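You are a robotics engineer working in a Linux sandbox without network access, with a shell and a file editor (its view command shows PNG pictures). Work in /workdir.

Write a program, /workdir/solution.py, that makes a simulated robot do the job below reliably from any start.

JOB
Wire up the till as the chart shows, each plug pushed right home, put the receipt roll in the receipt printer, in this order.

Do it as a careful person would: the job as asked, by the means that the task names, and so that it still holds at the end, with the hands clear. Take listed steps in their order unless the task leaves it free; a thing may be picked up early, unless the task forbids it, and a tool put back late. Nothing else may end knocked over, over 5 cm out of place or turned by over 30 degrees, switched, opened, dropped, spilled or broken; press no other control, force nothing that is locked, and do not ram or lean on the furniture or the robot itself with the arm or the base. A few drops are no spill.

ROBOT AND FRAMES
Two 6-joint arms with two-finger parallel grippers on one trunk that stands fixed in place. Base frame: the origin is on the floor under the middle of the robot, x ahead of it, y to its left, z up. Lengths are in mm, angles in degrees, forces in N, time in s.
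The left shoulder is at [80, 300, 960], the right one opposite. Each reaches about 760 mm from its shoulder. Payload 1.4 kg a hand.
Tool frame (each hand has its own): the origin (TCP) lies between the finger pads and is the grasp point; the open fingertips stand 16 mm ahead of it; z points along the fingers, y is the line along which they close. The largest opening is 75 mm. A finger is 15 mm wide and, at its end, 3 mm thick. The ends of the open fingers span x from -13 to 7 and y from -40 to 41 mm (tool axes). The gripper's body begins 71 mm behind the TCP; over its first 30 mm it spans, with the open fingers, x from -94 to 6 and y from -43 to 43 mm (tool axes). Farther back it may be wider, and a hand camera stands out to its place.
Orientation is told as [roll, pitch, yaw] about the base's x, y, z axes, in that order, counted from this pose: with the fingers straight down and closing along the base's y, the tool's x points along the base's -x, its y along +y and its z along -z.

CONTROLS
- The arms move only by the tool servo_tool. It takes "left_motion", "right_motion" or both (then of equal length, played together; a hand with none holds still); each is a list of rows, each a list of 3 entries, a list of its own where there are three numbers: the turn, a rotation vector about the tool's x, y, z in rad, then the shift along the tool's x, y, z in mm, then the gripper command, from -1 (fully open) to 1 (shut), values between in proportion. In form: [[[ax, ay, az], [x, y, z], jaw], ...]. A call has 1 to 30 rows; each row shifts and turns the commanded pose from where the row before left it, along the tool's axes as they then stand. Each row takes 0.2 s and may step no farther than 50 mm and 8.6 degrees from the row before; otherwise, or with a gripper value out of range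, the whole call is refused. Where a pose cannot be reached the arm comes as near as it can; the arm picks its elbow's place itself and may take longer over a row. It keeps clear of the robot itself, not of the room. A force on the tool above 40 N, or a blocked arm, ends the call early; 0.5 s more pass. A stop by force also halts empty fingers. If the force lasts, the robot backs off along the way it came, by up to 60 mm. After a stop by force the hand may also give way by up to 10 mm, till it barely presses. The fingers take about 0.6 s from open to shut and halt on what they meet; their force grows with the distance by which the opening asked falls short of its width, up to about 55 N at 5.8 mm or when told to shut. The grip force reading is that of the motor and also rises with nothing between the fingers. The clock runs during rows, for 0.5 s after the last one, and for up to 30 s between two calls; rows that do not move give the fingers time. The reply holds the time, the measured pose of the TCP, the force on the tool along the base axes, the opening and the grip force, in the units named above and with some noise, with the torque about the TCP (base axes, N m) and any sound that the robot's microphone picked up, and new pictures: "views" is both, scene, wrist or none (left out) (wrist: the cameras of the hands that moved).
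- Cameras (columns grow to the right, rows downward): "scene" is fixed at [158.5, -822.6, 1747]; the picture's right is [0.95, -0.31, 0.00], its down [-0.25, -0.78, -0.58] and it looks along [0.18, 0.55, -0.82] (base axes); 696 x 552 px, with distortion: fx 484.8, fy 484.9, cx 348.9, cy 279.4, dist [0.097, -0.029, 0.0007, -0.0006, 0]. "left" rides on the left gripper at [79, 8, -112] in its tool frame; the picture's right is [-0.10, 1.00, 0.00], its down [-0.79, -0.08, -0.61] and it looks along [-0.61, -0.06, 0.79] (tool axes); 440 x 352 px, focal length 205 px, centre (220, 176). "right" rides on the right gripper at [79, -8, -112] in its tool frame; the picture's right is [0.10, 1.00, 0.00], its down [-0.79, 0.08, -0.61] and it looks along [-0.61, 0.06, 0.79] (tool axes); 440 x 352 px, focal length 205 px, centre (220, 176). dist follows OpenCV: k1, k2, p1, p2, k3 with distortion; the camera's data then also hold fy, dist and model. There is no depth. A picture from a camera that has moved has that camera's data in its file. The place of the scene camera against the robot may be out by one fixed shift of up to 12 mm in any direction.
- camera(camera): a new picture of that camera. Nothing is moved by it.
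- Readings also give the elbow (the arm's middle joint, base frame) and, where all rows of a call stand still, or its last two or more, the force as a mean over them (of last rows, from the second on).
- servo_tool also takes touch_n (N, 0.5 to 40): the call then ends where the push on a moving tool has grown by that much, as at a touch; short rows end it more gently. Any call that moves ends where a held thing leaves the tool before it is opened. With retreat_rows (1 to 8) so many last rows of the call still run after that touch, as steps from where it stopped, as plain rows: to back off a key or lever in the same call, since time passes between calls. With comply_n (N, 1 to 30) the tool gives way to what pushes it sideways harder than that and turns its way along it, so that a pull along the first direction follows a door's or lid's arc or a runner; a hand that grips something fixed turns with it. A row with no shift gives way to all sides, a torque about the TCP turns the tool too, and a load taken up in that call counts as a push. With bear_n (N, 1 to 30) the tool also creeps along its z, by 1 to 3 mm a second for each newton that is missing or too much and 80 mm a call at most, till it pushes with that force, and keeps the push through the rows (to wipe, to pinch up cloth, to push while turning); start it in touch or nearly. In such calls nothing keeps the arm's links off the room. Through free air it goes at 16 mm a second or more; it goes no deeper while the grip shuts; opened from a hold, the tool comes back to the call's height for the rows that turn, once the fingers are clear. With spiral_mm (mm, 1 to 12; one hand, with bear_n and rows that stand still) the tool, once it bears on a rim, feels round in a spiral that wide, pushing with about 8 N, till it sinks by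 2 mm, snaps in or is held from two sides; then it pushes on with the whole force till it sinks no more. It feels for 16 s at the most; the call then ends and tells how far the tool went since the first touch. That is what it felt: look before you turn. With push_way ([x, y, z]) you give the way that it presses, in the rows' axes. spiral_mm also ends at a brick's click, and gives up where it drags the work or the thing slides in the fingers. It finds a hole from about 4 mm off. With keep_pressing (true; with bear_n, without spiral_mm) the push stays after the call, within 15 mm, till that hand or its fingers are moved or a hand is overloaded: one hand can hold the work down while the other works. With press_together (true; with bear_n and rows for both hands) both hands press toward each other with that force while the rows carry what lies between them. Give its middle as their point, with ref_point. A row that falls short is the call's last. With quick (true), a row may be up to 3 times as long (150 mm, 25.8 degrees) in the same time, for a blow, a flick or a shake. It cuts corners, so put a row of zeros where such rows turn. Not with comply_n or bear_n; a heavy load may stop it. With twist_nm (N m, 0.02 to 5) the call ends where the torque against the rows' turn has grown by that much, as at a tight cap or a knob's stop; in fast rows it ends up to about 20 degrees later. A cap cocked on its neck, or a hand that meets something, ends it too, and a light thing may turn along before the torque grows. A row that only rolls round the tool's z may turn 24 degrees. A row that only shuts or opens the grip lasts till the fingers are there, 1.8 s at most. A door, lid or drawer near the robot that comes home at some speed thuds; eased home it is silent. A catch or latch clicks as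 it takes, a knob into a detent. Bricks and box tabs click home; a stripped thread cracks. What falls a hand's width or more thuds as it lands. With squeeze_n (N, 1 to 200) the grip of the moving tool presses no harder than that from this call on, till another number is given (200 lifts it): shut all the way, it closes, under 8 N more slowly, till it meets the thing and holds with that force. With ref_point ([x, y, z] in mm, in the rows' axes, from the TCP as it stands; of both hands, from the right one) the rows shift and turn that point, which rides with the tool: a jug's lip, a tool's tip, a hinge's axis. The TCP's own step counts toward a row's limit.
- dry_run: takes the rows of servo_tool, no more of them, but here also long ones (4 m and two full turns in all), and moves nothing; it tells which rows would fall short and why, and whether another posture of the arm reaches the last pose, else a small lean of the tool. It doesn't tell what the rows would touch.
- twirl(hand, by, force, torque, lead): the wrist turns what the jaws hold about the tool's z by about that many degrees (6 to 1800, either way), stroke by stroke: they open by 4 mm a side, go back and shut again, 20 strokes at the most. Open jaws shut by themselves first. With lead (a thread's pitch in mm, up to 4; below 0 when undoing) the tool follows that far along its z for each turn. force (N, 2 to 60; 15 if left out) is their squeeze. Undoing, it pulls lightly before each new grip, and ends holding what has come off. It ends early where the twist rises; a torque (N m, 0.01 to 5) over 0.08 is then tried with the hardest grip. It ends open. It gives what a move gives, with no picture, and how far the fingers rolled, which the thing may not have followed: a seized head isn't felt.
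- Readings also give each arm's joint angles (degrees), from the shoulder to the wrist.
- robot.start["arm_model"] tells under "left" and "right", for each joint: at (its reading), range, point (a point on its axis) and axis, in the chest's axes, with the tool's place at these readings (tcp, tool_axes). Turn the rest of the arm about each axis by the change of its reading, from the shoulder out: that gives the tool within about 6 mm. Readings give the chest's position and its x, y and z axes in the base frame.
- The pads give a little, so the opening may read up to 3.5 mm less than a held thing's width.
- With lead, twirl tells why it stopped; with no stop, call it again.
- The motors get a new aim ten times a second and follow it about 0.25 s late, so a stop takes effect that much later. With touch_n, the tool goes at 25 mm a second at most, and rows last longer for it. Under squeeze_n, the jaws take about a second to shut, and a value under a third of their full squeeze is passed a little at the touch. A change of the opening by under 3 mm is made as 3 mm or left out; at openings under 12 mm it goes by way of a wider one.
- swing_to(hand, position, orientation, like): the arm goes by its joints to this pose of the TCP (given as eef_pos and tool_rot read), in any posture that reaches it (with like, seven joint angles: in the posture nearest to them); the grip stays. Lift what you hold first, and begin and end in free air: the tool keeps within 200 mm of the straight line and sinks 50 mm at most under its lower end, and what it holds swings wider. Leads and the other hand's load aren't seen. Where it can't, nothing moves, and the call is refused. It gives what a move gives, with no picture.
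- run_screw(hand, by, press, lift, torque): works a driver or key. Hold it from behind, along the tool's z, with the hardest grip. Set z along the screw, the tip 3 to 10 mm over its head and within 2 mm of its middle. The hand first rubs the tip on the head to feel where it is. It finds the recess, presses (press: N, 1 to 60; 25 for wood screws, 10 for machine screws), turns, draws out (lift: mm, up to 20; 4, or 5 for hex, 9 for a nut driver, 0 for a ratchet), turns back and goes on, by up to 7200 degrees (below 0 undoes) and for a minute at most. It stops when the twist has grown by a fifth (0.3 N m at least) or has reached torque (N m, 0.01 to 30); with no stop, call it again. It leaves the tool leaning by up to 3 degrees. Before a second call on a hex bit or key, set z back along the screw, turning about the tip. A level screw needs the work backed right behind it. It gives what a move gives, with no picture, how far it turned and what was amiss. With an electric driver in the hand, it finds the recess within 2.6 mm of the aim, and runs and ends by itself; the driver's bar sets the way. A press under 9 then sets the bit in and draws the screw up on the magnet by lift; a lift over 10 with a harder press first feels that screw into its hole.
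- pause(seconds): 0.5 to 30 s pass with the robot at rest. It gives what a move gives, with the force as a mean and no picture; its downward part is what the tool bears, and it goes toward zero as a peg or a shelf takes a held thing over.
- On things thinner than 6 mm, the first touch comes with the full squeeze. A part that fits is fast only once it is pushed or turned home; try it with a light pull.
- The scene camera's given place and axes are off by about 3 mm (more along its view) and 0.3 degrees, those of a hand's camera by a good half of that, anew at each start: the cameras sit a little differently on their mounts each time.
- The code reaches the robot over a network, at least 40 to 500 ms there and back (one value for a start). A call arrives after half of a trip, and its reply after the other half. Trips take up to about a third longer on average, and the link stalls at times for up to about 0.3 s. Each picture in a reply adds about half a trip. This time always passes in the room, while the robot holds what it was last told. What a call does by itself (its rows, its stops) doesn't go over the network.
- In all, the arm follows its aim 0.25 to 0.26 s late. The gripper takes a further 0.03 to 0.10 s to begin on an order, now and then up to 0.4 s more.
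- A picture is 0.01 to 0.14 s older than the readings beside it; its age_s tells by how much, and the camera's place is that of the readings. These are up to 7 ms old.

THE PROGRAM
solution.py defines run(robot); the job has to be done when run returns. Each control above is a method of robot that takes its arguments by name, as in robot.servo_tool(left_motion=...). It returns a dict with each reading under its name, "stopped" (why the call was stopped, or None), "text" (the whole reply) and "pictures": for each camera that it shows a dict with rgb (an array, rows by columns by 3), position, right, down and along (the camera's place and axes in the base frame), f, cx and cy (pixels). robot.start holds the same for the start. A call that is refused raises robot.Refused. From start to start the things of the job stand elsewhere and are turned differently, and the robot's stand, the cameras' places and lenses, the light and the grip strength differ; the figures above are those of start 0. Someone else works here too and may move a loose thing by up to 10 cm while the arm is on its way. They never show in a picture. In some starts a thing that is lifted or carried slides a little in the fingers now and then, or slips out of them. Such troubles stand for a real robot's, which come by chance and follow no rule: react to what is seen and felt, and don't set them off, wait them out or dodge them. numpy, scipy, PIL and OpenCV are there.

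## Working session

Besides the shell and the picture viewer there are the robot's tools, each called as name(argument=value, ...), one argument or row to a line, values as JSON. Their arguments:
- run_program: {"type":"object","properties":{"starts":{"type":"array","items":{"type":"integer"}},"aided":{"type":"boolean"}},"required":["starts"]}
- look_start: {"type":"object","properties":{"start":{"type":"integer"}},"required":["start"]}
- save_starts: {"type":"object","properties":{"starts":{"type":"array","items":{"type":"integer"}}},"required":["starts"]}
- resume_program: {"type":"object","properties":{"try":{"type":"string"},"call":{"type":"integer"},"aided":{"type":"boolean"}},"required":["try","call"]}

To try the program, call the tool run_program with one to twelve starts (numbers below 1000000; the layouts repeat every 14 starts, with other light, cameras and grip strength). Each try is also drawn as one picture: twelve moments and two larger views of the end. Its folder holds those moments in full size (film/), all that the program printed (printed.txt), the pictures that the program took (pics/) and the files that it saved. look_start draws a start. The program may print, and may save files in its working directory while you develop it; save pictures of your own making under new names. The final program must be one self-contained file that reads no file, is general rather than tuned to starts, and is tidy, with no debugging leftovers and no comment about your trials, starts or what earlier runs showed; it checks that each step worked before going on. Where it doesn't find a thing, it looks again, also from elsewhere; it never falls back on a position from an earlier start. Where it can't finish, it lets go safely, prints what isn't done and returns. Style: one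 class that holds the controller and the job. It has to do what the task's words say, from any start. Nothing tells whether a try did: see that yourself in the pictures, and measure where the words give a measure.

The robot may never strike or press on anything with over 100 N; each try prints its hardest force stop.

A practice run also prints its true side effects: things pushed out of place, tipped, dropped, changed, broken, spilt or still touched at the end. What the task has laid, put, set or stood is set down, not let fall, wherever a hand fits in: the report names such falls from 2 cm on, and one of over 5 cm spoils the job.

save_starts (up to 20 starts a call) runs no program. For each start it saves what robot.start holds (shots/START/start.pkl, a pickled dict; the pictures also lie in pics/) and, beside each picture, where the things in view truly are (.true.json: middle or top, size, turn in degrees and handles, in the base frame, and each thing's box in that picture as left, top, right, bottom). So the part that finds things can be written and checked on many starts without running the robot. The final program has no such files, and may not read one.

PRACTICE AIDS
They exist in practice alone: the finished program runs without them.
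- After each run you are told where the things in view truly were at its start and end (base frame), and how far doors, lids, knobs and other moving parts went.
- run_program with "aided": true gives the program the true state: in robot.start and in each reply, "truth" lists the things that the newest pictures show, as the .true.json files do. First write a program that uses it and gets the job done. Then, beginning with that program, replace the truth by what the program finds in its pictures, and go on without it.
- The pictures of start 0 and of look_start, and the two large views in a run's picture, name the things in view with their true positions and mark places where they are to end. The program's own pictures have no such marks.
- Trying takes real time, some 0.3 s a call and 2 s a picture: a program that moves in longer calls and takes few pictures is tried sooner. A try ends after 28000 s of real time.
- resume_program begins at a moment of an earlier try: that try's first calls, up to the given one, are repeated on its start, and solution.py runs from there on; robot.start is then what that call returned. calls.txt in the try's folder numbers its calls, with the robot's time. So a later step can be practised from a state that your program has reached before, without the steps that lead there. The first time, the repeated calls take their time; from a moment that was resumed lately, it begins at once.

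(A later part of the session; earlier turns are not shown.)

```bash
cd /workdir; cat src/f_job.py | head -420
```

```text
    # ------------------------------------------------------------ finding the things

    def find_till(self):
        """Place the till roughly from whole pictures, then exactly from its sockets."""
        pictures = self.robot.start["pictures"]
        for _ in range(3):
            views = [make_view(pictures[name]) for name in ("left", "right", "scene")]
            for view, arm in zip(views, self.arms):
                self.mask_gripper(view, arm)
            for place in rough_places(views)[:2]:
                self.rough = self.till = place
                for arm in self.arms:
                    self.lock_on(arm)
                if self.fixes:
                    return
            pictures = {name: self.robot.camera(camera=name)["pictures"][name] for name in pictures}
        raise Setback("the till was not found")

    def lock_on(self, arm):
        """Look at the sockets from several sides, to learn how this arm truly stands to them."""
        middle = np.clip(0.6 * self.hand(arm)[1, 3] - 20, -200, 60)
        arm.opening, seen = 3, 0
        for x, aside, z, yaw, tilt in ((-130, 0, 175, 0, 30), (-100, -40, 115, -25, 40), (-100, 40, 115, 25, 40),
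                                       (-190, 0, 175, 0, 40), (-170, -100, 175, 15, 45), (-230, -60, 150, -10, 50)):
            pose = frame((x, middle + aside, z), hand_axes(yaw, tilt))
            if seen < 3 and (seen or z > 140) and self.reaches(arm, [pose]):
                try:
                    self.travel(arm, pose, z)
                    seen += self.look(arm).marks > 1
                except Setback:
                    continue
        arm.ready, arm.rest = seen > 1, arm.joints
        if self.fixes:
            self.park(arm)

    def arms_for(self, *points):
        """The arms that can work, each with the cost of using it at these points, the best first."""
        costs = [(sum(abs(carry(self.till, point)[1] - arm.points[0][1]) for point in points) / 60 + 2 * arm.parked, arm)
                 for arm in self.arms if arm.ready]
        return sorted(costs, key=lambda item: item[0])

    def look_at(self, point, yaw=0.0):
        """Look down on a point of the table and note what lies there."""
        for (tilt, ahead), (_, arm) in product(((0, 15), (20, 70), (40, 170)), self.arms_for(point)):
            for way in (yaw, self.bearing(arm, point)):
                place = np.r_[point[:2], 165] - euler(yaw=way)[:, 0] * ahead
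                pose = frame(np.minimum(place, [-110, 400, 165]), hand_axes(way, tilt))
                if pose[0, 3] > place[0] - 35 and self.clearances(arm, [pose], 3)[0] > 20 and self.reaches(arm, [pose]):
                    self.turn_to(arm)
                    arm.opening = 3
                    self.travel(arm, pose)
                    return self.note_table(self.look(arm))

    def note_table(self, view):
        """Bring the list of loose plugs, the roll's place and the map of litter up to date."""
        roll = spot_roll(view)
        if roll and (self.roll is None or roll.share > 0.6):
            self.roll = SimpleNamespace(kind="roll", pose=roll.pose)
        plugged = [plug for plug in self.plugs if plug.socket]
        covered = [carry(plug.pose, parts_of(plug.kind)[0] * [1.5, 1, 1]) for plug in plugged]
        if self.roll:
            covered.append(carry(self.roll.pose, parts_of("roll")[0] * 1.15))
        shown, paints, found = read_table(view, covered)
        loose = [SimpleNamespace(kind=colour, pose=fit.pose, socket=None, share=fit.share, fresh=True)
                 for colour, fit in found]
        for plug in self.plugs:
            around = carry(plug.pose, lattice([-20, 0, 20], [-12, 12], [0])[:, :, 0])
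            if not (plug.socket or sample(shown.astype(np.float32), grid_cells(around)).min() > 0.5):
                plug.share *= 0.9
                loose.append(plug)
        self.plugs = plugged
        for plug in sorted(loose, key=lambda plug: -plug.share):
            alike = [other for other in self.plugs if other.kind == plug.kind]
            if len(alike) < 2 and all(other.socket or distance(other.pose, plug.pose) > 25 for other in alike):
                self.plugs.append(plug)
        for colour, paint in paints.items():
            self.litter[colour][shown] = ((paint > 0.5) & (TABLE_GRID[..., 0] > TABLE_FRONT + 10))[shown]

    def search(self, found, near=None):
        """Look over the table from one place after another until found() holds."""
        places = [(-130, 280, 0), (-130, -20, 0), (-130, -280, 0), (-130, -500, 0), (-90, 400, -20),
                  (-190, 130, 20), (-70, 130, -20), (-190, -380, -20), (-70, -150, 20), (-60, -570, 25)]
        for x, y, yaw in places if near is None else sorted(places, key=lambda place: abs(place[1] - near[1])):
            if found():
                break
            self.look_at(np.array([x, y, 0.0]), yaw)
        return found()

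    def review(self, plug):
        """Look at a plug again that may have moved; True if that was needed."""
        if plug.fresh:
            return False
        plug.fresh = True
        self.look_at(plug.pose[:3, 3])
        return True

    def loose_ends(self, colour):
        return [plug for plug in self.plugs if plug.kind == colour and not plug.socket]

    def under_loop(self, point):
        """How much a point is under a lead that hangs between two sockets, from 0 to 1."""
        ends = Counter(plug.kind for plug in self.plugs if plug.socket)
        apart = min([box_distance(point, *loop_of(colour)) for colour in ends if ends[colour] == 2], default=np.inf)
        return np.clip(1 - apart / 55, 0, 1)

    # ------------------------------------------------------------ choosing how to take a plug

    def litter_at(self, plug, pose, xs, ys):
        """How much of these points round a plug's pose is covered by other leads."""
        cells = grid_cells(carry(lying(plug.kind, *pose[:2, 3], heading(pose)), lattice(xs, ys, [0])[:, :, 0]))
        return np.max([sample(paint, cells) for colour, paint in self.litter.items() if colour != plug.kind], 0).mean()

    def grips(self, plug, pose, arm, options):
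        """Those of the options (cost, grip) that this arm can use on a plug at this pose, the best first."""
        (width, height), boxes, rated = girth(plug.kind, pose), self.obstacles(arm), []
        others = np.array([other.pose[:3, 3] for other in self.plugs if other is not plug] + [BAY])
        for cost, grip in options:
            hand, xs = grip_pose(plug.kind, pose, grip), grip.slide + np.r_[-6:13:3]
            beside = np.linspace(width / 2 + 2, (width + grip.room) / 2 + 5, 6)
            litter = self.litter_at(plug, pose, xs, np.r_[-beside, beside])
            if litter > 0.035 and not grip.lift and self.boldness < 3:
                continue  # the fingers would pinch another lead
            cost += litter * (30 if grip.lift else 100) + self.litter_at(plug, pose, xs, [-4, 0, 4]) * 60
            cost += 12 * (np.linalg.norm(others - (hand @ arm.mount)[:3, 3], axis=1).min() < 45)
            highest = grip.lift + (width + grip.room / 2) * abs(hand[:3, 1] @ pose[:3, 1 + (not on_side(pose))])
            cost += 3 * max(0, highest + 5 - height)
            cost += 40 * self.under_loop(pose[:3, 3]) + 10 * self.under_loop((hand @ arm.mount)[:3, 3])
            rated.append((cost + 4 * self.boldness * self.dice.random(), grip, hand))
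        for cost, grip, hand in sorted(rated, key=lambda item: item[0]):
            way = [hand, shifted(hand, [0, 0, 30]), self.hover(hand)]
            if self.clearances(arm, way, width + grip.room, boxes=boxes).min() > 4 and self.reaches(arm, way):
                yield cost, grip

    @staticmethod
    def hover(hand):
        """The pose from which the hand comes down to a grip: above and behind it, and off the devices' faces."""
        return shifted(hand, hand[:3, 0] * [27, 27, 0] + [-np.clip(hand[0, 3] + 60, 0, 25), 0, 70])

    def seat_cost(self, arm, socket, in_hand, spare=45):
        """How tight it is for this arm to push a plug home that it holds like this; None if it cannot.

        The elbow has to stay bent by spare degrees."""
        way = [pose @ inverse(in_hand) for pose in (seated(socket), seated(socket, -10, (0, 25)),
                                                    seated(socket, -40, sighting_offset(socket)))]
        joints = self.joints_for(arm, way[0])
        if joints is None or joints[2] < spare or not self.reaches(arm, way, joints):
            return None
        pushing = joints + self.give(arm, joints, 24 * AHEAD)
        clearance = self.clearances(arm, way, PLUG[SOCKETS[socket][0]][1]).min()
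        if clearance > 4 and ((arm.limits[0] < pushing) & (pushing < arm.limits[1])).all():
            return max(0, 9.5 - clearance) + max(0, 75 - joints[2]) / 6

    def plan_grip(self, plug, pose, socket):
        """The best (cost, arm, grip) to take a plug at this pose straight to a socket, or None."""
        if on_side(pose):
            return None
        roll, plans = roll_of(pose), []
        holds = [Grip(tilt, roll, 0, 0, slide, 0) for tilt in (43, 48.5, 35) for slide in (-3, -7, -10, 1)]
        leans = roll + np.array([0, 9, -9] + [-np.copysign(16, roll)] * int(abs(roll) > 20))
        for arm_cost, arm in self.arms_for(pose[:3, 3], SOCKETS[socket][1]):
            if plans and arm_cost > plans[0][0]:
                break
            costs = {hold: self.seat_cost(arm, socket, clamped(grip_pose(plug.kind, pose, hold), pose)) for hold in holds}
            options = [(cost + abs(hold.tilt - 43) / 2 + abs(hold.slide + 3) / 2 + abs(lean - 0.65 * roll) / 2 + abs(skew) / 4
                        + abs(22 - abs(lean) / 2 - room) / 5 + 6 * bool(lean), hold._replace(lean=lean, skew=skew, room=room))
                       for hold, cost in costs.items() if cost is not None
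                       for lean, skew, room in product(leans, (0, 12, -12), (22, 12))]
            plans += [(arm_cost + cost, arm, grip) for cost, grip in islice(self.grips(plug, pose, arm, options), 1)]
        return min(plans, key=lambda plan: plan[0], default=None)

    def anchor(self, plug):
        """Where a plug's lead is fast, if its other end is in a socket."""
        return next((carry(other.pose, (-27, 0, 0)) for other in self.plugs
                     if other.kind == plug.kind and other.socket and other is not plug), None)

    def free_places(self, plug, near):
        """Poses on the open table, near this one, to which a plug's lead lets it go, the best first.

        A lead that is fast at its other end twists the less, the straighter it runs."""
        rated, anchor = [], self.anchor(plug)
        xs = np.unique(np.clip(near[0, 3] + np.array([-100, -50, -25, 0, 25, 50, 100]), -195, -70))
        for x, aside, turning in product(xs, np.r_[-210:211:30], np.r_[-120:121:30]):
            place = lying(plug.kind, x, near[1, 3] + aside, heading(near) + turning)
            cost = distance(place, near) / 10 + abs(turning) / 8
            if anchor is not None:
                way = carry(place, (-27, 0, 0)) - anchor
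                if np.linalg.norm(way) > LEAD_LENGTH - 25:
                    continue
                cost += (LEAD_LENGTH - way @ place[:3, 0]) / (5 if on_side(plug.pose) else 15)
            cost += 150 * self.litter_at(plug, place, np.r_[-24:31:6], np.r_[-24:25:4])
            cost += 40 * self.under_loop(place[:3, 3]) + max(0, TABLE_FRONT + 25 - carry(place, (-110, 0, 0))[0]) / 2
            rated.append((cost, place))
        return [place for _, place in sorted(rated, key=lambda item: item[0])]

    def landing(self, arm, kind, in_hand, place, roll):
        """The hand's pose that sets a plug down at a place with this roll, or None if the arm cannot do that."""
        hand, width = place @ frame(axes=euler(roll)) @ inverse(in_hand), PLUG[kind][1]
        corners = np.vstack([carry(in_hand, parts_of(kind)[0]), *finger_corners(width)])
        hand = shifted(hand, [0, 0, -carry(hand, corners)[:, 2].min()])
        way = [hand, shifted(hand, [0, 0, 25] - 30 * hand[:3, 2])]
        if (self.under_loop(carry(hand, (-10, 0, -90))) < 0.8 and self.clearances(arm, way, width + 4).min() > 2
                and self.reaches(arm, way)):
            return hand

    def plan_shift(self, plug, socket):
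        """How to move a plug to a place from where it can be taken for a socket: (arm, grip, place, roll), or None.

        A plug that lies on its side is set down tipped so far that it falls flat."""
        roll, rolls, tilts, height = roll_of(plug.pose), [0], (35, 20, 0), girth(plug.kind, plug.pose)[1]
        if on_side(plug.pose):
            roll, rolls, tilts = roll - np.copysign(90, roll), np.copysign([35, 145], roll), (0,)
        options = [(abs(grip.tilt - 20) / 10 + abs(grip.lean * np.cos(np.radians(grip.skew)) - 0.7 * roll) / 3
                    + abs((grip.skew + 90) % 180 - 90) / 5 + (22 - grip.room) / 5 + grip.lift / 2, grip)
                   for grip in map(Grip._make, product(tilts, (0, 10, -10, 18, -18, 26, -26, 34, -34),
                                                       (0, 20, -20, 180, 160, 200), (22, 12), (0,), (0, 0.55 * height)))]
        ways = sorted(((arm_cost + cost, arm, grip) for arm_cost, arm in self.arms_for(plug.pose[:3, 3])
                       for cost, grip in islice(self.grips(plug, plug.pose, arm, options), 12)), key=lambda way: way[0])
        for place in self.free_places(plug, plug.pose)[:250] if ways else []:
            for roll, (_, arm, grip) in product(rolls, ways):
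                if self.landing(arm, plug.kind, clamped(grip_pose(plug.kind, plug.pose, grip), plug.pose), place, roll) is not None:
                    plan = self.plan_grip(plug, place, socket)
                    if plan and (self.boldness or is_plain(plan[2])):
                        return arm, grip, place, roll
                    break

    # ------------------------------------------------------------ taking and laying down

    def lose(self, plug):
        """Forget a plug that is not where it was, and look for it there."""
        self.plugs = [other for other in self.plugs if other is not plug]
        self.look_at(plug.pose[:3, 3])
        raise Setback(f"a {plug.kind} plug is not where it was")

    def close_in(self, arm, plug, grip):
        """Bring the open fingers round a plug on the table, looking as they come nearer."""
        def above(height):
            return shifted(grip_pose(plug.kind, plug.pose, grip), [0, 0, height])

        self.travel(arm, self.hover(above(0)), 130)
        fit = fit_lying(self.look(arm), plug.pose, plug.kind, (0, 30, -30), ((0, 0), (6, 0), (-6, 0), (0, 6), (0, -6)), 16)
        if fit.share < 0.45:
            self.lose(plug)
        planned, plug.pose, plug.fresh = plug.pose, fit.pose, True
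        if distance(fit.pose, planned) > 12 or (fit.pose[:3, 0] @ planned[:3, 0] < 0.96):
            raise Setback(f"a {plug.kind} plug has moved")
        if abs(roll_of(fit.pose) - roll_of(planned)) % 165 > 15 or abs(fit.pose[2, 0] - planned[2, 0]) > 0.15:
            raise Setback(f"a {plug.kind} plug lies tipped")
        self.follow(arm, [above(28)], 15)
        self.settle(arm, above(20), DOWN, 3, 2)
        fit = fit_outline(self.look(arm), plug.pose, plug.kind, spread(1.5, 2, 1.5, 0.5, 0.5, 2), (6, 3, 2, 1.5))
        if fit.share < 0.15:
            self.lose(plug)
        if fit.share > 0.4:
            plug.pose = fit.pose
        self.settle(arm, above(0), DOWN, 1.8, 3, beyond=0 if grip.lift else 2.5)

    def pick(self, arm, plug, grip, squarely=True):
        """Grip a plug, gently at first: the fingers' opening tells whether they have it alone, and by which faces."""
        self.turn_to(arm)
        arm.opening = girth(plug.kind, plug.pose)[0] + grip.room
        self.close_in(arm, plug, grip)
        self.set_jaws(arm, 0, squeeze_n=12)
        width, height = girth(plug.kind, plug.pose)
        if arm.width < (width + 1.5 if squarely else np.hypot(width, height) - 1.5):
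            self.set_jaws(arm, 0, squeeze_n=200)
            if abs(arm.width + 1 - width) < 1:
                return self.note_grip(arm, plug)
            if abs(arm.width + 1 - height) < 0.7:
                plug.pose = lying(plug.kind, *plug.pose[:2, 3], heading(plug.pose), roll_of(plug.pose) + 90)
                raise Setback(f"a {plug.kind} plug lies on another face than it seemed to")
            if not squarely and arm.width > min(width, height) - 2:
                return self.note_grip(arm, plug)
        plug.fresh = False
        raise Setback(f"the fingers missed a {plug.kind} plug")

    def note_grip(self, arm, thing):
        thing.gripped = inverse(nudged(arm.mount, self.errors[arm.errors][9:])) @ clamped(self.hand(arm), thing.pose)
        arm.held, thing.in_camera, thing.width, thing.sightings, thing.cant = thing, thing.gripped, arm.width, [], 0
        for plug in self.plugs:
            plug.fresh = False

    def slack_pull(self, arm):
        """The shift toward its other end that keeps the held plug's lead slack as it is lifted."""
        anchor = self.anchor(arm.held)
        way = np.zeros(3) if anchor is None else (anchor - self.hand(arm)[:3, 3]) * [1, 1, 0]
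        return way * max(0, 1 - 0.77 * LEAD_LENGTH / max(np.linalg.norm(way), 1))

    def lay_down(self, arm, places, roll):
        """Set the held plug down at the first of these places that the arm can reach."""
        for place in places:
            hand = self.landing(arm, arm.held.kind, self.in_hand(arm), place, roll)
            if hand is not None:
                self.travel(arm, shifted(hand, [0, 0, 22]), 45, self.slack_pull(arm))
                self.follow(arm, [shifted(hand, DOWN)], 8)
                return self.let_go(arm)
        raise Setback(f"there is no place for a {arm.held.kind} plug")

    def let_go(self, arm, room=14):
        """Open the fingers a little and draw the hand away, backward and, as far as the arm reaches, up."""
        thing, hand = arm.held, self.hand(arm)
        if thing and thing.kind != "roll" and not thing.socket:
            thing.pose = hand @ self.in_hand(arm)
        arm.held = None
        self.set_jaws(arm, min(FULL_OPENING, max(arm.opening, arm.width + room)))
        back = shifted(hand, [0, 0, 8] - 25 * hand[:3, 2])
        for way in [back, shifted(back, [0, 0, 30])], [back], [shifted(hand, [-30, 0, 12])]:
            if self.joints_for(arm, way[-1], arm.joints, 2) is not None:
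                return self.follow(arm, way, 12)

    def shift(self, plugs, socket):
        """Move one of these plugs to where it can be taken better; False if there is no way to."""
        for plug in plugs:
            plan = self.plan_shift(plug, socket)
            if plan and not self.review(plug):
                arm, grip, place, roll = plan
                self.pick(arm, plug, grip, squarely=False)
                self.lay_down(arm, [place], roll)
            if plan:
                return True
        return False

    def laying_way(self, arm, socket, place):
        """The hand's poses that lift the held lead clear and lay it from this place toward a socket, or None.

        A plug that could come to rest on its narrow side is toppled over its broad one, then dragged into line."""
        def holding(x, y, z, yaw, pitch):
            return frame((x, y, z), euler(0, pitch, yaw)) @ frame((72, 0, 0)) @ inverse(self.in_hand(arm))

        hand, (x, y), side = self.hand(arm), place[:2, 3], np.sign(heading(place))
        end, (_, width, height, _, _) = SOCKETS[socket][1][1] + side * 25, PLUG[arm.held.kind]
        for above, yaw, pitch, share in product((35, 10), -side * np.array([45, 20, 0]), (-20, -40), (0, 0.5, 1)):
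            if height < width < 1.3 * height:
                foot = np.array([max(x, -150), y + side * 55])
                stops = [(*foot, HANGING + above), (*foot, HANGING), (*foot + euler(yaw=yaw)[:2, 0] * 60, 280),
                         (x + 20, y + 0.27 * (end - y), 235)]
            else:
                stops = [(x, y + side * 20, HANGING + above), (x, y + side * 20, HANGING), (x, y + 0.27 * (end - y), 250)]
            lifting = min(hand[1, 3] + share * (y - hand[1, 3]) / 2, 290)
            hands = [shifted(hand, [-10, 0, 100]),
                     holding(np.clip(hand[0, 3], -170, -130), lifting, HANGING + above, share * yaw, pitch),
                     *(holding(*stop, yaw, pitch) for stop in stops),
                     holding(x, y + 0.65 * (end - y), 165, yaw, pitch / 2), holding(x / 2 - 75, end, 100, yaw, 0)]
            way = [pose for a, b in zip([hand] + hands, hands) for pose in between(a, b, 40, 8)]
            if all(self.reaches(arm, [pose]) for pose in hands[2:0:-1]) and self.reaches(arm, way, arm.joints):
                clearances = self.clearances(arm, way, arm.width)
                if clearances[:3].min() > -2 and clearances[3:].min() > 12:
                    return hands

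    def lay_out(self, arm, socket):
        """Lift a loose lead clear of the others and lay it so that its far end is easy to take next."""
        plug, goal = arm.held, SOCKETS[socket][1][1]
        far = SimpleNamespace(kind=plug.kind, socket=None, share=0.5, fresh=False)
        second = next(name for name in SOCKETS if name != socket and SOCKETS[name][0] == plug.kind)
        self.plugs = [other for other in self.plugs if other.kind != plug.kind or other is plug]
        rated = []
        for side, x, slack in product((1, -1), (-135, -155, -110, -175), (0, 50, 100)):
            place = lying(plug.kind, x, goal + side * (325 + 0.55 * x - slack), side * 90)
            cost = (abs(x + 135) / 8 + slack / 2 + 150 * self.litter_at(far, place, np.r_[-40:41:8], np.r_[-24:25:4])
                    + 60 * self.under_loop(place[:3, 3]) + 15 * (side * (SOCKETS[second][1][1] - goal) < 0))
            rated.append((cost, place))
        for _, far.pose in sorted(rated, key=lambda item: item[0]):
            way = self.plan_grip(far, far.pose, second) and self.laying_way(arm, socket, far.pose)
            if way:
                self.plugs.append(far)
                arm.parked = False
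                self.follow(arm, way[:3], 25)
                self.drive(arm, [], still=12)  # the lead stops swinging
                return self.follow(arm, way[3:], 18)

    # ------------------------------------------------------------ plugging in

    def nose(self, arm):
        """Where the tip of the held plug's nose is."""
        length, _, _, _, nose = PLUG[arm.held.kind]
        return carry(self.hand(arm) @ self.in_hand(arm), (length / 2 + nose, 0, 0))

    def seating(self, arm, socket, depth, offset=(0, 0)):
        """The hand's pose with the held plug's nose so deep in a socket."""
        return seated(socket, depth, offset, arm.held.cant) @ inverse(self.in_hand(arm))

    def take_bearings(self, arm, socket, before):
        """Look from a pose before a socket; if no mark shows there, look from higher up as well."""
        if not self.look(arm).marks:
            for aside in (0, -35, 35):
                with suppress(Setback):
                    self.travel(arm, self.seating(arm, socket, -55, (aside, 55)), 0)
                    if self.look(arm).marks > 1:
                        break
            self.travel(arm, before, 0)
            self.look(arm)

    def choose_cant(self, arm, socket):
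        """Pitch the held plug against its socket as little as gives the hand room and reach to push it home."""
        for arm.held.cant in (0, 2, -2, 4, -4):
            home = self.seating(arm, socket, None)
            if self.joints_for(arm, home, arm.joints) is not None and self.clearances(arm, [home], arm.width)[0] > 3.5:
                return
        raise Setback(f"a {arm.held.kind} plug sits askew in the fingers")

    def plug_in(self, arm, socket):
        """Carry the held plug to a socket, line it up by sight and push it home."""
        plug, binds = arm.held, 0
        before = self.seating(arm, socket, -40, sighting_offset(socket))
        self.travel(arm, before, max(SOCKETS[socket][1][2] + 25, 95), self.slack_pull(arm))
        for offset in ((0, 0.5), (0, 0.5), (1.2, 1.5), (-1.2, -0.5), (-1.2, 1.5), (1.2, -0.5)):
            self.take_bearings(arm, socket, before)
            self.settle(arm, self.seating(arm, socket, -12, (0, -2)), AHEAD, 3, 2)
            self.look(arm)
            self.choose_cant(arm, socket)
            self.settle(arm, self.seating(arm, socket, -4, offset), AHEAD, 2, 2)
            self.look(arm)
            self.settle(arm, self.seating(arm, socket, 0, offset), AHEAD, 1.3, 5, beyond=3.5, force=3)
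            touch = self.nose(arm)[0]
            if self.push_home(arm, socket, offset):
                return
            if self.nose(arm)[0] < touch + 1.5:
                ray = plug.gripped[:3, 3] / np.linalg.norm(plug.gripped[:3, 3])
                plug.gripped = shifted(plug.gripped, -0.7 * self.nose(arm)[0] * ray)
            else:
                binds += 1
```

```bash
cd /workdir; cat src/f_job.py | sed -n 421,699p
```

```text
            self.draw_back(arm)
            self.follow(arm, [before], 12)
            if binds == 2:
                break
        raise Setback(f"a {plug.kind} plug did not go into the {socket} socket")

    def push_home(self, arm, socket, offset=(0, 0)):
        """Push with growing force until the plug snaps in, and let go; False if it stands on the socket's rim."""
        plug, first = arm.held, self.nose(arm)[0]
        for force in PUSHES:
            self.press(arm, self.seating(arm, socket, self.nose(arm)[0] + 2.5, offset), force)
            if self.reply["text"].rfind("snap") > self.reply["text"].rfind("pop"):
                if self.reply["stopped"]:  # the hand has backed off, and may have taken the plug along
                    self.press(arm, self.seating(arm, socket, self.nose(arm)[0] + 2.5, offset), PUSHES[1])
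                plug.socket, plug.pose = socket, seated(socket)
                self.let_go(arm)
                self.in_doubt |= self.inspect(plug, self.look(arm)) > HOME_WITHIN
                return True
            depth, *aside = self.nose(arm) - SOCKETS[socket][1]
            if np.hypot(*aside) > 4.5 or (force[0] > 20 and depth < first + 1.5):
                break
        return False

    def draw_back(self, arm):
        """Pull the held plug straight off the nearest socket, no harder than needed."""
        socket = min(SOCKETS, key=lambda name: np.linalg.norm(SOCKETS[name][1] - self.nose(arm)))
        for force in (2, 5, 9, 14, 20, 26):
            depth, *aside = self.nose(arm) - SOCKETS[socket][1]
            if depth > -4 and np.hypot(*aside) < 25:
                self.press(arm, self.seating(arm, socket, depth - 6, aside if force == 2 else (0, 0.5)), -force * AHEAD)
        if depth > -15 and np.hypot(*aside) < 25:
            self.follow(arm, [self.seating(arm, socket, -25, (0, 3))], 8)

    def inspect(self, plug, view):
        """How far a plug stands out of its socket in this view; infinite if it is not seen there."""
        home = seated(plug.socket)
        fit = best_fit(fit_outline(view, shifted(home, -out * AHEAD), plug.kind, spread(2.5, 0.7, 0.5, 1, 1.5, 1.5), (4, 2.5, 1.5))
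                       for out in (0, 4, 8))
        return home[0, 3] - fit.pose[0, 3] if fit.share > 0.4 else np.inf

    def stands_out(self, plug):
        """How far a plug stands out of its socket; if it seems to, it is looked at from other sides too."""
        outs = []
        for (_, arm), yaw in product(self.arms_for(plug.pose[:3, 3]), (0, 25, -25, 45)):
            pose = frame(plug.pose[:3, 3] + euler(yaw=yaw) @ [-60, 0, 0] + [0, 0, 85], hand_axes(yaw, 25))
            if self.clearances(arm, [pose], 50)[0] > 12 and self.reaches(arm, [pose]):
                self.turn_to(arm)
                arm.opening = 50
                self.travel(arm, pose, 160)
                outs.append(self.inspect(plug, self.look(arm)))
                if outs[-1] < HOME_WITHIN or len(outs) == 3:
                    break
        return min(outs, default=0)

    def take_seated(self, plug):
        """Grip a plug that sits in a socket; gives the arm that has it."""
        known, socket, plug.socket = self.plugs, plug.socket, None
        try:
            plan = self.plan_grip(plug, plug.pose, socket)
            if not plan:
                raise Setback(f"the plug in the {socket} socket cannot be gripped")
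            self.pick(plan[1], plug, plan[2])
        except Setback:
            self.plugs, plug.socket, plug.pose = known, socket, seated(socket)
            raise
        return plan[1]

    def check_plugs(self):
        """Look at every plug that should be home; push in one that stands out, and forget one that is gone."""
        for plug in sorted((plug for plug in self.plugs if plug.socket), key=lambda plug: -plug.pose[1, 3]):
            out, socket = self.stands_out(plug), plug.socket
            if out == np.inf:
                self.plugs = [other for other in self.plugs if other is not plug]
            elif out > HOME_WITHIN:
                plug.pose = shifted(plug.pose, -out * AHEAD)
                arm = self.take_seated(plug)
                if not self.push_home(arm, socket):
                    self.draw_back(arm)
                    self.plug_in(arm, socket)
        self.in_doubt = False

    def lay_anew(self, plug):
        """Pull out a lead whose free end cannot be had, lay it out afresh and plug it in again."""
        socket, arm = plug.socket, self.take_seated(plug)
        self.draw_back(arm)
        self.lay_out(arm, socket)
        self.plug_in(arm, socket)

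    # ------------------------------------------------------------ the wiring, step by step

    def open_sockets(self):
        """The sockets that still lack a plug, in the order to serve them."""
        return [socket for socket in ORDER if all(plug.socket != socket for plug in self.plugs)]

    def advance(self, socket):
        """Bring a loose plug to a socket, or nearer to that; False if none can be had."""
        plans = [(self.plan_grip(plug, plug.pose, socket), plug) for plug in self.loose_ends(SOCKETS[socket][0])]
        plans.sort(key=lambda item: item[0][0] if item[0] else 50 + 40 * self.under_loop(item[1].pose[:3, 3]))
        plan, plug = plans[0]
        if self.review(plug):
            return True
        if not (plan and (is_plain(plan[2]) or self.boldness)) and self.shift([plug for _, plug in plans], socket):
            self.setbacks[socket] += 0.5
            return True
        if plan:
            _, arm, grip = plan
            self.pick(arm, plug, grip)
            if self.anchor(plug) is None:
                self.lay_out(arm, socket)
            self.plug_in(arm, socket)
        return bool(plan)

    def work_on(self, socket):
        """Take the next step toward having a plug in this socket."""
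        colour, place, _ = SOCKETS[socket]
        fast = [plug for plug in self.plugs if plug.kind == colour and plug.socket]
        stuck = fast and self.setbacks[socket] > 5 * (1 + self.setbacks[colour])
        if stuck or not (self.search(lambda: self.loose_ends(colour), place) and self.advance(socket)):
            self.plugs = [plug for plug in self.plugs if plug.socket or plug.kind != colour]
            if not fast:
                raise Setback(f"no {colour} plug is within reach")
            self.setbacks.update([colour, socket])
            self.lay_anew(fast[0])

    def attempt(self, name, step, *arguments):
        """Try a step; after each setback, its choices are varied more boldly."""
        self.boldness = min(int(self.setbacks[name]), 3)
        try:
            step(*arguments)
        except (Setback, np.linalg.LinAlgError) as setback:
            self.setbacks[name] += 1
            self.recover(setback)

    def recover(self, setback):
        """After a setback, leave the hands empty and off the table."""
        print(f"Setback: {setback}.")
        for arm in self.arms:
            for _ in range(4):
                with suppress(Setback):
                    self.unload(arm)
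                    break

    def unload(self, arm):
        """Set down what is still in a hand."""
        thing = arm.held
        if thing and arm.width < 2.5:
            thing.pose, arm.held = shifted(thing.pose, (self.hand(arm) - thing.pose)[:3, 3] * [1, 1, 0]), None
            self.roll = None if thing is self.roll else self.roll
        if not arm.held:
            if self.hand(arm)[2, 3] < 60:
                self.let_go(arm)
            return
        thing.width = arm.width
        if thing is self.roll:
            self.set_roll_down(arm, thing.pose)
        else:
            self.draw_back(arm)
            anchored = self.anchor(thing) is not None and thing.pose[2, 3] < 25
            places = self.free_places(thing, thing.pose if anchored else self.hand(arm) @ self.in_hand(arm))
            self.lay_down(arm, places, 90 * (abs(self.in_hand(arm)[1, 1]) < 0.7))

    def wire_up(self):
        """Serve the sockets one by one; the plugs are checked at the end, and when one may have come out."""
        checked = False
        while True:
            sockets = [socket for socket in self.open_sockets() if self.setbacks[socket] < PATIENCE]
            if (self.in_doubt or not (sockets or checked)) and self.setbacks["check"] < PATIENCE:
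                self.in_doubt = checked = True
                self.attempt("check", self.check_plugs)
            elif sockets:
                checked = False
                self.setbacks[sockets[0]] += 0.1
                self.attempt(sockets[0], self.work_on, sockets[0])
            else:
                return

    # ------------------------------------------------------------ the roll

    def roll_landing(self, arm, in_hand, place):
        """The hand's pose that lays the roll at a place, or None if the arm cannot do that."""
        for skew, tilt in product((0, 180), (22, 35, 10, 45, 0)):
            axes = hand_axes(heading(place) + skew, tilt)
            hand = frame(place[:3, 3] - axes @ in_hand[:3, 3], axes)
            if self.reaches(arm, [hand, shifted(hand, [0, 0, 80])]):
                return hand

    def plan_roll_grip(self):
        """The arm and the grip with which to take the roll by its end faces."""
        pose = self.roll.pose
        for (_, arm), skew, tilt in product(self.arms_for(pose[:3, 3], BAY), (0, 180), (22, 35, 10, 0)):
            grip = Grip(tilt, 0, skew, FULL_OPENING - ROLL_WIDTH, 0, 5)
            hand = grip_pose("roll", pose, grip)
            if (self.clearances(arm, [hand], FULL_OPENING, boxes=self.obstacles(arm)[:-1])[0] > 3
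                    and self.reaches(arm, [hand, self.hover(hand)])
                    and self.roll_landing(arm, clamped(hand, pose), frame(BAY)) is not None):
                return arm, grip
        self.roll = None
        raise Setback("the roll lies out of reach")

    def take_roll(self):
        """Grip the roll, after a look that tells whether it is still there; gives the arm that has it."""
        roll, (arm, grip) = self.roll, self.plan_roll_grip()
        self.turn_to(arm)
        arm.opening = FULL_OPENING
        self.travel(arm, self.hover(grip_pose("roll", roll.pose, grip)), 140)
        for height in (35, 0):
            view, self.roll = self.look(arm), None
            fit = fit_outline(view, roll.pose, "roll", spread(5, 5, 2, 0.5, 0.5, 6), (9, 5, 3, 2))
            if fit.share < 0.4 or distance(fit.pose, roll.pose) > 15:
                self.note_table(view)
                raise Setback("the roll is not where it was")
            self.roll, roll.pose = roll, fit.pose
            self.follow(arm, [shifted(grip_pose("roll", roll.pose, grip), [0, 0, height + 10])], 12)
            self.settle(arm, shifted(grip_pose("roll", roll.pose, grip), [0, 0, height]), DOWN, 3, 2)
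        self.set_jaws(arm, 0, squeeze_n=25)
        if abs(arm.width - ROLL_WIDTH) > 5:
            self.roll = None
            raise Setback("the fingers missed the roll")
        self.note_grip(arm, roll)
        return arm

    def set_roll_down(self, arm, place):
        """Carry the held roll over a place, lower it until it lies there, and let go."""
        def landing(height):
            hand = self.roll_landing(arm, self.in_hand(arm), place)
            if hand is None:
                raise Setback("the roll's place is out of reach")
            return shifted(hand, [0, 0, height])

        self.travel(arm, landing(55), 125)
        self.look(arm)
        self.settle(arm, landing(45), DOWN, 3, 3)
        self.look(arm)
        self.follow(arm, [landing(10)], 10)
        self.follow(arm, [landing(-4)], 4)
        self.let_go(arm, 10)

    def check_bay(self):
        """Look whether the roll lies in the printer."""
        for (_, arm), tilt in product(self.arms_for(BAY), (22, 35, 45)):
            pose = frame(BAY + [-15, 0, 75], hand_axes(0, tilt))
            if self.reaches(arm, [pose]):
                self.turn_to(arm)
                arm.opening = FULL_OPENING
                self.travel(arm, pose, 135)
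                view = self.look(arm)
                fit = best_fit(fit_outline(view, frame(BAY + [x, 0, 0]), "roll", spread(5, 8, 2, 0.5, 0.5, 8), (9, 5, 3, 2))
                               for x in (0, -10, 10))
                if fit.share > 0.45 and (abs(fit.pose[:3, 3] - BAY) < [20, 30, 12]).all():
                    self.roll_loaded = True
                    return
        self.roll = None
        raise Setback("the roll is not in the printer")

    def load_roll(self):
        if self.search(lambda: self.roll, BAY):
            self.set_roll_down(self.take_roll(), frame(BAY))
        self.check_bay()

    # ------------------------------------------------------------ the whole job

    def run(self):
        self.attempt("till", self.find_till)
        if any(arm.ready for arm in self.arms):
            self.attempt("search", self.search, lambda: len(self.plugs) == len(SOCKETS))
            self.wire_up()
            while not (self.open_sockets() or self.roll_loaded) and self.setbacks["roll"] < PATIENCE:
                self.attempt("roll", self.load_roll)
            if self.in_doubt:
                self.wire_up()
            for arm in self.arms * 2:
                self.attempt("park", self.park, arm)
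        undone = [f"no plug is home in the {socket} socket" for socket in self.open_sockets()]
        undone += [] if self.roll_loaded else ["the roll is not in the printer"]
        print("Not done: " + "; ".join(undone) + "." if undone else "The till is wired up and the roll is in the printer.")


def run(robot):
    TillJob(robot).run()
```

```bash
cd /workdir; cat src/a_model.py
```

```text
"""Wire up the till as its chart shows, then put the receipt roll in the printer.

Lengths are in mm. Poses are 4 x 4 matrices, given in the till's frame unless named otherwise:
its origin is on the table under the till's POWER socket, x points into the devices, y to the
left and z up. A plug's own x points along its nose, from the middle of its body.
"""
from collections import Counter, namedtuple
from contextlib import suppress
from itertools import islice, product
from types import SimpleNamespace

import cv2
import numpy as np
from scipy.linalg import block_diag
from scipy.spatial.transform import Rotation
from scipy.special import ndtr

# ---------------------------------------------------------------- what the things are like

TABLE_HEIGHT, TABLE_FRONT = 740.0, -240.0
LIGHT, DARK = (170, 175, 175), (42, 43, 47)
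PAINT = {"white": (225, 225, 220), "yellow": (225, 185, 25), "red": (185, 40, 40),
         "green": (35, 130, 60), "blue": (38, 88, 195)}
HOLE = {"white": (5.5, 5.5), "yellow": (12.8, 8.8), "red": (12.8, 8.8), "green": (13, 5.4), "blue": (13, 5.4)}

# The chart joins the two sockets of each colour. Name: colour, place, shade of the face.
SOCKETS = {
    "till POWER": ("white", np.array([0, -0.4, 103]), LIGHT),
    "till PRINTER": ("yellow", np.array([0, -50.2, 103]), LIGHT),
    "till DRAWER": ("red", np.array([0, -100, 103]), LIGHT),
    "till CARDS": ("green", np.array([0, -149.8, 103]), LIGHT),
    "till SCANNER": ("blue", np.array([0, -199.6, 103]), LIGHT),
    "power supply": ("white", np.array([0, 235, 30]), DARK),
    "receipt printer": ("yellow", np.array([0, 130, 40]), DARK),
    "cash drawer": ("red", np.array([0, -160, 40]), DARK),
    "card reader": ("green", np.array([0, -305, 40]), LIGHT),
    "scanner": ("blue", np.array([0, -415, 40]), DARK),
}

# Outer boxes of the bolted-down devices: low corner, high corner, shade.
DEVICES = {
    "power supply": ((0, 200, 0), (110, 270, 58), DARK),
    "receipt printer": ((0, 72, 0), (160, 188, 74), DARK),
    "cash drawer": ((0, -240, 0), (330, 40, 80), DARK),
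    "till": ((0, -235, 80), (135, 35, 146), LIGHT),
    "card reader": ((0, -342, 0), (125, -266, 68), LIGHT),
    "scanner": ((0, -458, 0), (90, -372, 80), DARK),
    "scanner's head": ((15, -458, 80), (90, -372, 150), DARK),
}
# The screen and the chart, the power supply's switch, the wall, and the table less a skin that fingertips may touch.
BACKGROUND = [((200, -240, 0), (500, 500, 450)), ((5, 270, 15), (40, 303, 45)),
              ((-300, 490, -740), (500, 900, 900)), ((TABLE_FRONT, -900, -99), (500, 490, -5))]

# A plug's body: length, width, height and edge radius; then the length of its nose.
PLUG = {"white": (32, 13, 13, 2.0, 9), "yellow": (32, 16, 14, 2.0, 12), "red": (32, 16, 14, 2.0, 12),
        "green": (31, 17, 11, 1.5, 8.5), "blue": (31, 17, 11, 1.5, 8.5)}
SLEEVE, LEAD_LENGTH = 11.0, 300.0
ROLL_RADIUS, ROLL_WIDTH = 23.5, 57.0
BAY = np.array([54.0, 130.3, 63.5])  # the middle of a roll that lies in the printer

# ---------------------------------------------------------------- what the hand is like

# Corners of a finger in the tool frame, with y counted outward from its inner face.
FINGER = np.array([(7.5, 0, 14.5), (0, 0, 16.3), (-17, 0, 1), (-45, 0, -40), (-58, 0, -70), (14, 0, -70),
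                   (7.5, 3, 14.5), (0, 3, 16.3), (14, 22, -70), (14, 22, -55), (-58, 22, -70)], float)
PAD = np.array([2.0, 0.0, 8.0])  # the middle of the patch with which the fingertips hold a plug
GRIPPER_ROW = 236  # a hand camera's picture shows only the gripper from this row on
FULL_OPENING, WRIST_RADIUS = 75.0, 68.0
CAMERA = (82, 0, -116)  # the middle of the camera's housing
ARMS_APART = 140.0  # the least distance between the middle lines of the two arms
TRUNK = np.array([((-300, -600, 0), (160, 600, 840)), ((-300, -400, 0), (105, 400, 1000))])  # boxes in the base frame

# How far off these may be: the till's first guessed pose; then, for each arm, its joints' zeros,
# its stand and its camera's mount. What is left of a joint's error drifts with posture, or is play.
ERROR_SPREAD = np.array([25, 25, 1.5, 0.1, 0.1, 5] + 2 * ([3] * 6 + [1.5] * 3 + [1.5] * 3 + [0.25] * 3))
DRIFT, PLAY = 0.25, 0.12

# ---------------------------------------------------------------- geometry

FINGERS_DOWN = np.diag([-1.0, 1.0, -1.0])


def frame(position=(0, 0, 0), axes=np.eye(3)):
    pose = np.eye(4)
    pose[:3, :3], pose[:3, 3] = axes, position
    return pose


def inverse(pose):
    return frame(-pose[:3, 3] @ pose[:3, :3], pose[:3, :3].T)


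def carry(pose, points):
    return np.asarray(points) @ pose[:3, :3].T + pose[:3, 3]


def shifted(pose, shift):
    return frame(pose[:3, 3] + shift, pose[:3, :3])


def turn(vector):
    """The rotation matrix of a rotation vector in radians."""
    return cv2.Rodrigues(np.array(vector, float))[0]


def turn_vector(axes):
    return Rotation.from_matrix(axes).as_rotvec()


def euler(roll=0.0, pitch=0.0, yaw=0.0):
    return Rotation.from_euler("xyz", [roll, pitch, yaw], degrees=True).as_matrix()


def heading(pose):
    return np.degrees(np.arctan2(pose[1, 0], pose[0, 0]))


def distance(pose, other):
    return np.linalg.norm(pose[:3, 3] - other[:3, 3])


def nudged(pose, step):
    """The pose shifted by step[:3] and turned about its origin by step[3:] degrees."""
    return frame(pose[:3, 3] + step[:3], turn(np.radians(step[3:])) @ pose[:3, :3])


def difference(goal, pose):
    """The step that nudges pose onto goal."""
    return np.r_[goal[:3, 3] - pose[:3, 3], np.degrees(turn_vector(goal[:3, :3] @ pose[:3, :3].T))]


def between(start, goal, shift, angle):
    """Evenly spaced poses after start up to goal, at most shift mm and angle degrees apart."""
    step = difference(goal, start)
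    count = max(1, int(np.ceil(max(np.linalg.norm(step[:3]) / shift, np.linalg.norm(step[3:]) / angle))))
    return [nudged(start, step * (i + 1) / count) for i in range(count)]


def spread(*deviations):
    """The covariance of independent errors."""
    return np.diag(np.square(deviations, dtype=float))


def lattice(*axes):
    return np.stack(np.meshgrid(*axes, indexing="ij"), -1).astype(float)


def box_distance(points, low, high):
    """Signed distance of the points from a box."""
    outside = np.maximum(np.subtract(low, points), np.subtract(points, high))
    return np.linalg.norm(np.maximum(outside, 0), axis=-1) + np.minimum(outside.max(-1), 0)


def linkage(arm, joints):
    """The tool's pose in the base frame at these joint angles, with each joint's axis and a point on it."""
    axes, shift, hinges, points = np.eye(3), np.zeros(3), [], []
    for axis, point, angle in zip(arm.axes, arm.points, np.radians(joints - arm.zero)):
        hinges.append(axes @ axis)
        points.append(axes @ point + shift)
        step = turn(axis * angle)
        shift, axes = shift + axes @ (point - step @ point), axes @ step
    return frame(shift, axes) @ arm.tool, np.array(hinges), np.array(points)


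def skeleton(arm, joints):
    """The tool's pose, and points along the upper arm, the forearm, the wrist and the hand, in the base frame."""
    tool, _, points = linkage(arm, joints)
    corners = np.vstack([points[1:5], carry(tool, (-43, 0, -100))])
    return tool, np.linspace(corners[:-1], corners[1:], 8, axis=1)


def forward(arm, joints):
    """The tool's pose at these joint angles, and its change with each angle (per degree)."""
    pose, hinges, points = linkage(arm, joints)
    return pose, np.vstack([np.radians(np.cross(hinges, pose[:3, 3] - points)).T, hinges.T])


def solve_joints(arm, goal, joints, limits=(-360, 360)):
    """Joint angles near the given ones for a tool pose in the base frame, and the miss that remains."""
    scale = np.array([1, 1, 1, 3, 3, 3.0])
    for _ in range(25):
        pose, jacobian = forward(arm, joints)
        miss, jacobian = difference(goal, pose) * scale, jacobian * scale[:, None]
        if np.abs(miss).max() < 0.003:
            break
        step = np.linalg.solve(jacobian.T @ jacobian + 0.01 * np.eye(6), jacobian.T @ miss)
        joints = np.clip(joints + step * min(1, 25 / np.abs(step).max()), *limits)
    return joints, np.linalg.norm(miss)


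def hand_axes(yaw=0.0, tilt=0.0, lean=0.0):
    """The hand's axes with its fingers tilted forward, then leant to the left, then turned."""
    return euler(lean, 0, yaw) @ euler(pitch=-tilt) @ FINGERS_DOWN


def finger_corners(opening):
    """The corners of the two fingers in the tool frame."""
    return np.array([(FINGER + [0, opening / 2, 0]) * [1, side, 1] for side in (1, -1)])


def hand_balls(opening):
    """Centres and radii of balls that outline the hand, with its wrist and its camera, in the tool frame."""
    corners = finger_corners(opening)
    edges = [np.linspace(corners[:, a], corners[:, b], 6)
             for a, b in ((2, 3), (3, 4), (0, 5), (6, 9), (7, 10), (1, 2), (8, 10))]
    body = lattice(np.linspace(-94, 10, 9), np.linspace(-46, 46, 3), [-71, -101])
    rack = lattice(np.linspace(-94, -76, 5), [-30, 0, 30], [-51])
    points = np.vstack([np.reshape(part, (-1, 3)) for part in (edges, body, rack)])
    round_parts = [(-43, 0, -130, 36), (-43, 0, -170, 45), (-43, 0, -235, 48),
                   (*CAMERA, 24), (55, 0, -114, 10), (30, 0, -114, 10)]
    return np.vstack([np.c_[points, np.zeros(len(points))], round_parts])


def roll_of(pose):
    """How far a plug is tipped about its length, from -90 to 90 degrees."""
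    return (np.degrees(np.arctan2(pose[2, 1], pose[2, 2])) + 90) % 180 - 90


def on_side(pose):
    return abs(roll_of(pose)) > 55


def girth(kind, pose):
    """How wide and how high a plug or the roll is as it lies at this pose."""
    if kind == "roll":
        return ROLL_WIDTH, 2 * ROLL_RADIUS
    return PLUG[kind][2:0:-1] if on_side(pose) else PLUG[kind][1:3]


def lying(kind, x, y, yaw, roll=0.0):
    """The pose of a plug on the table."""
    axes, (_, width, height, radius, _) = euler(roll, 0, yaw), PLUG[kind]
    return frame((x, y, abs(axes[2, 1:]) @ [width / 2 - radius, height / 2 - radius] + radius), axes)


def grip_pose(kind, pose, grip):
    """The hand's pose for a grip on a plug or the roll that lies at this pose."""
    axes = euler(yaw=heading(pose)) @ hand_axes(grip.skew, grip.tilt, grip.lean)
    hand = frame(carry(pose, (grip.slide, 0, 0)) - axes @ PAD, axes)
    if kind == "roll":
        return shifted(hand, [0, 0, grip.lift])
    lowest = carry(hand, finger_corners(girth(kind, pose)[0] + grip.room))[..., 2].min()
    table = max(-0.5, pose[2, 3] - lying(kind, 0, 0, 0, roll_of(pose))[2, 3])
    return shifted(hand, [0, 0, table + grip.lift - lowest])


def clamped(hand, pose):
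    """How a thing at this pose sits in the tool frame once the fingers have shut on it and lined it up."""
    pose = inverse(hand) @ pose
    across = pose[:3, 1 + abs(pose[1, 1:3]).argmax()]
    swing = np.cross(across * np.sign(across[1]), [0, 1, 0])
    return frame(pose[:3, 3] * [1, 0, 1], turn(swing / np.sinc(np.arcsin(np.linalg.norm(swing)) / np.pi)) @ pose[:3, :3])


def seated(socket, depth=None, offset=(0, 0), pitch=0.0):
    """The pose of a plug that is home in a socket, or has its nose so deep in it and that far off it in y and z."""
    colour, place, _ = SOCKETS[socket]
    length, _, _, _, nose = PLUG[colour]
    return frame(place + [nose if depth is None else depth, *offset], euler(pitch=pitch)) @ frame((-length / 2 - nose, 0, 0))


def loop_of(colour):
    """The box round a lead that hangs between its two sockets."""
    low, high = sorted(place[1] for paint, place, _ in SOCKETS.values() if paint == colour)
    return np.array([(-45 - 0.45 * np.sqrt(LEAD_LENGTH ** 2 - (high - low) ** 2), low - 35, -20), (0, high + 35, 105)])
```

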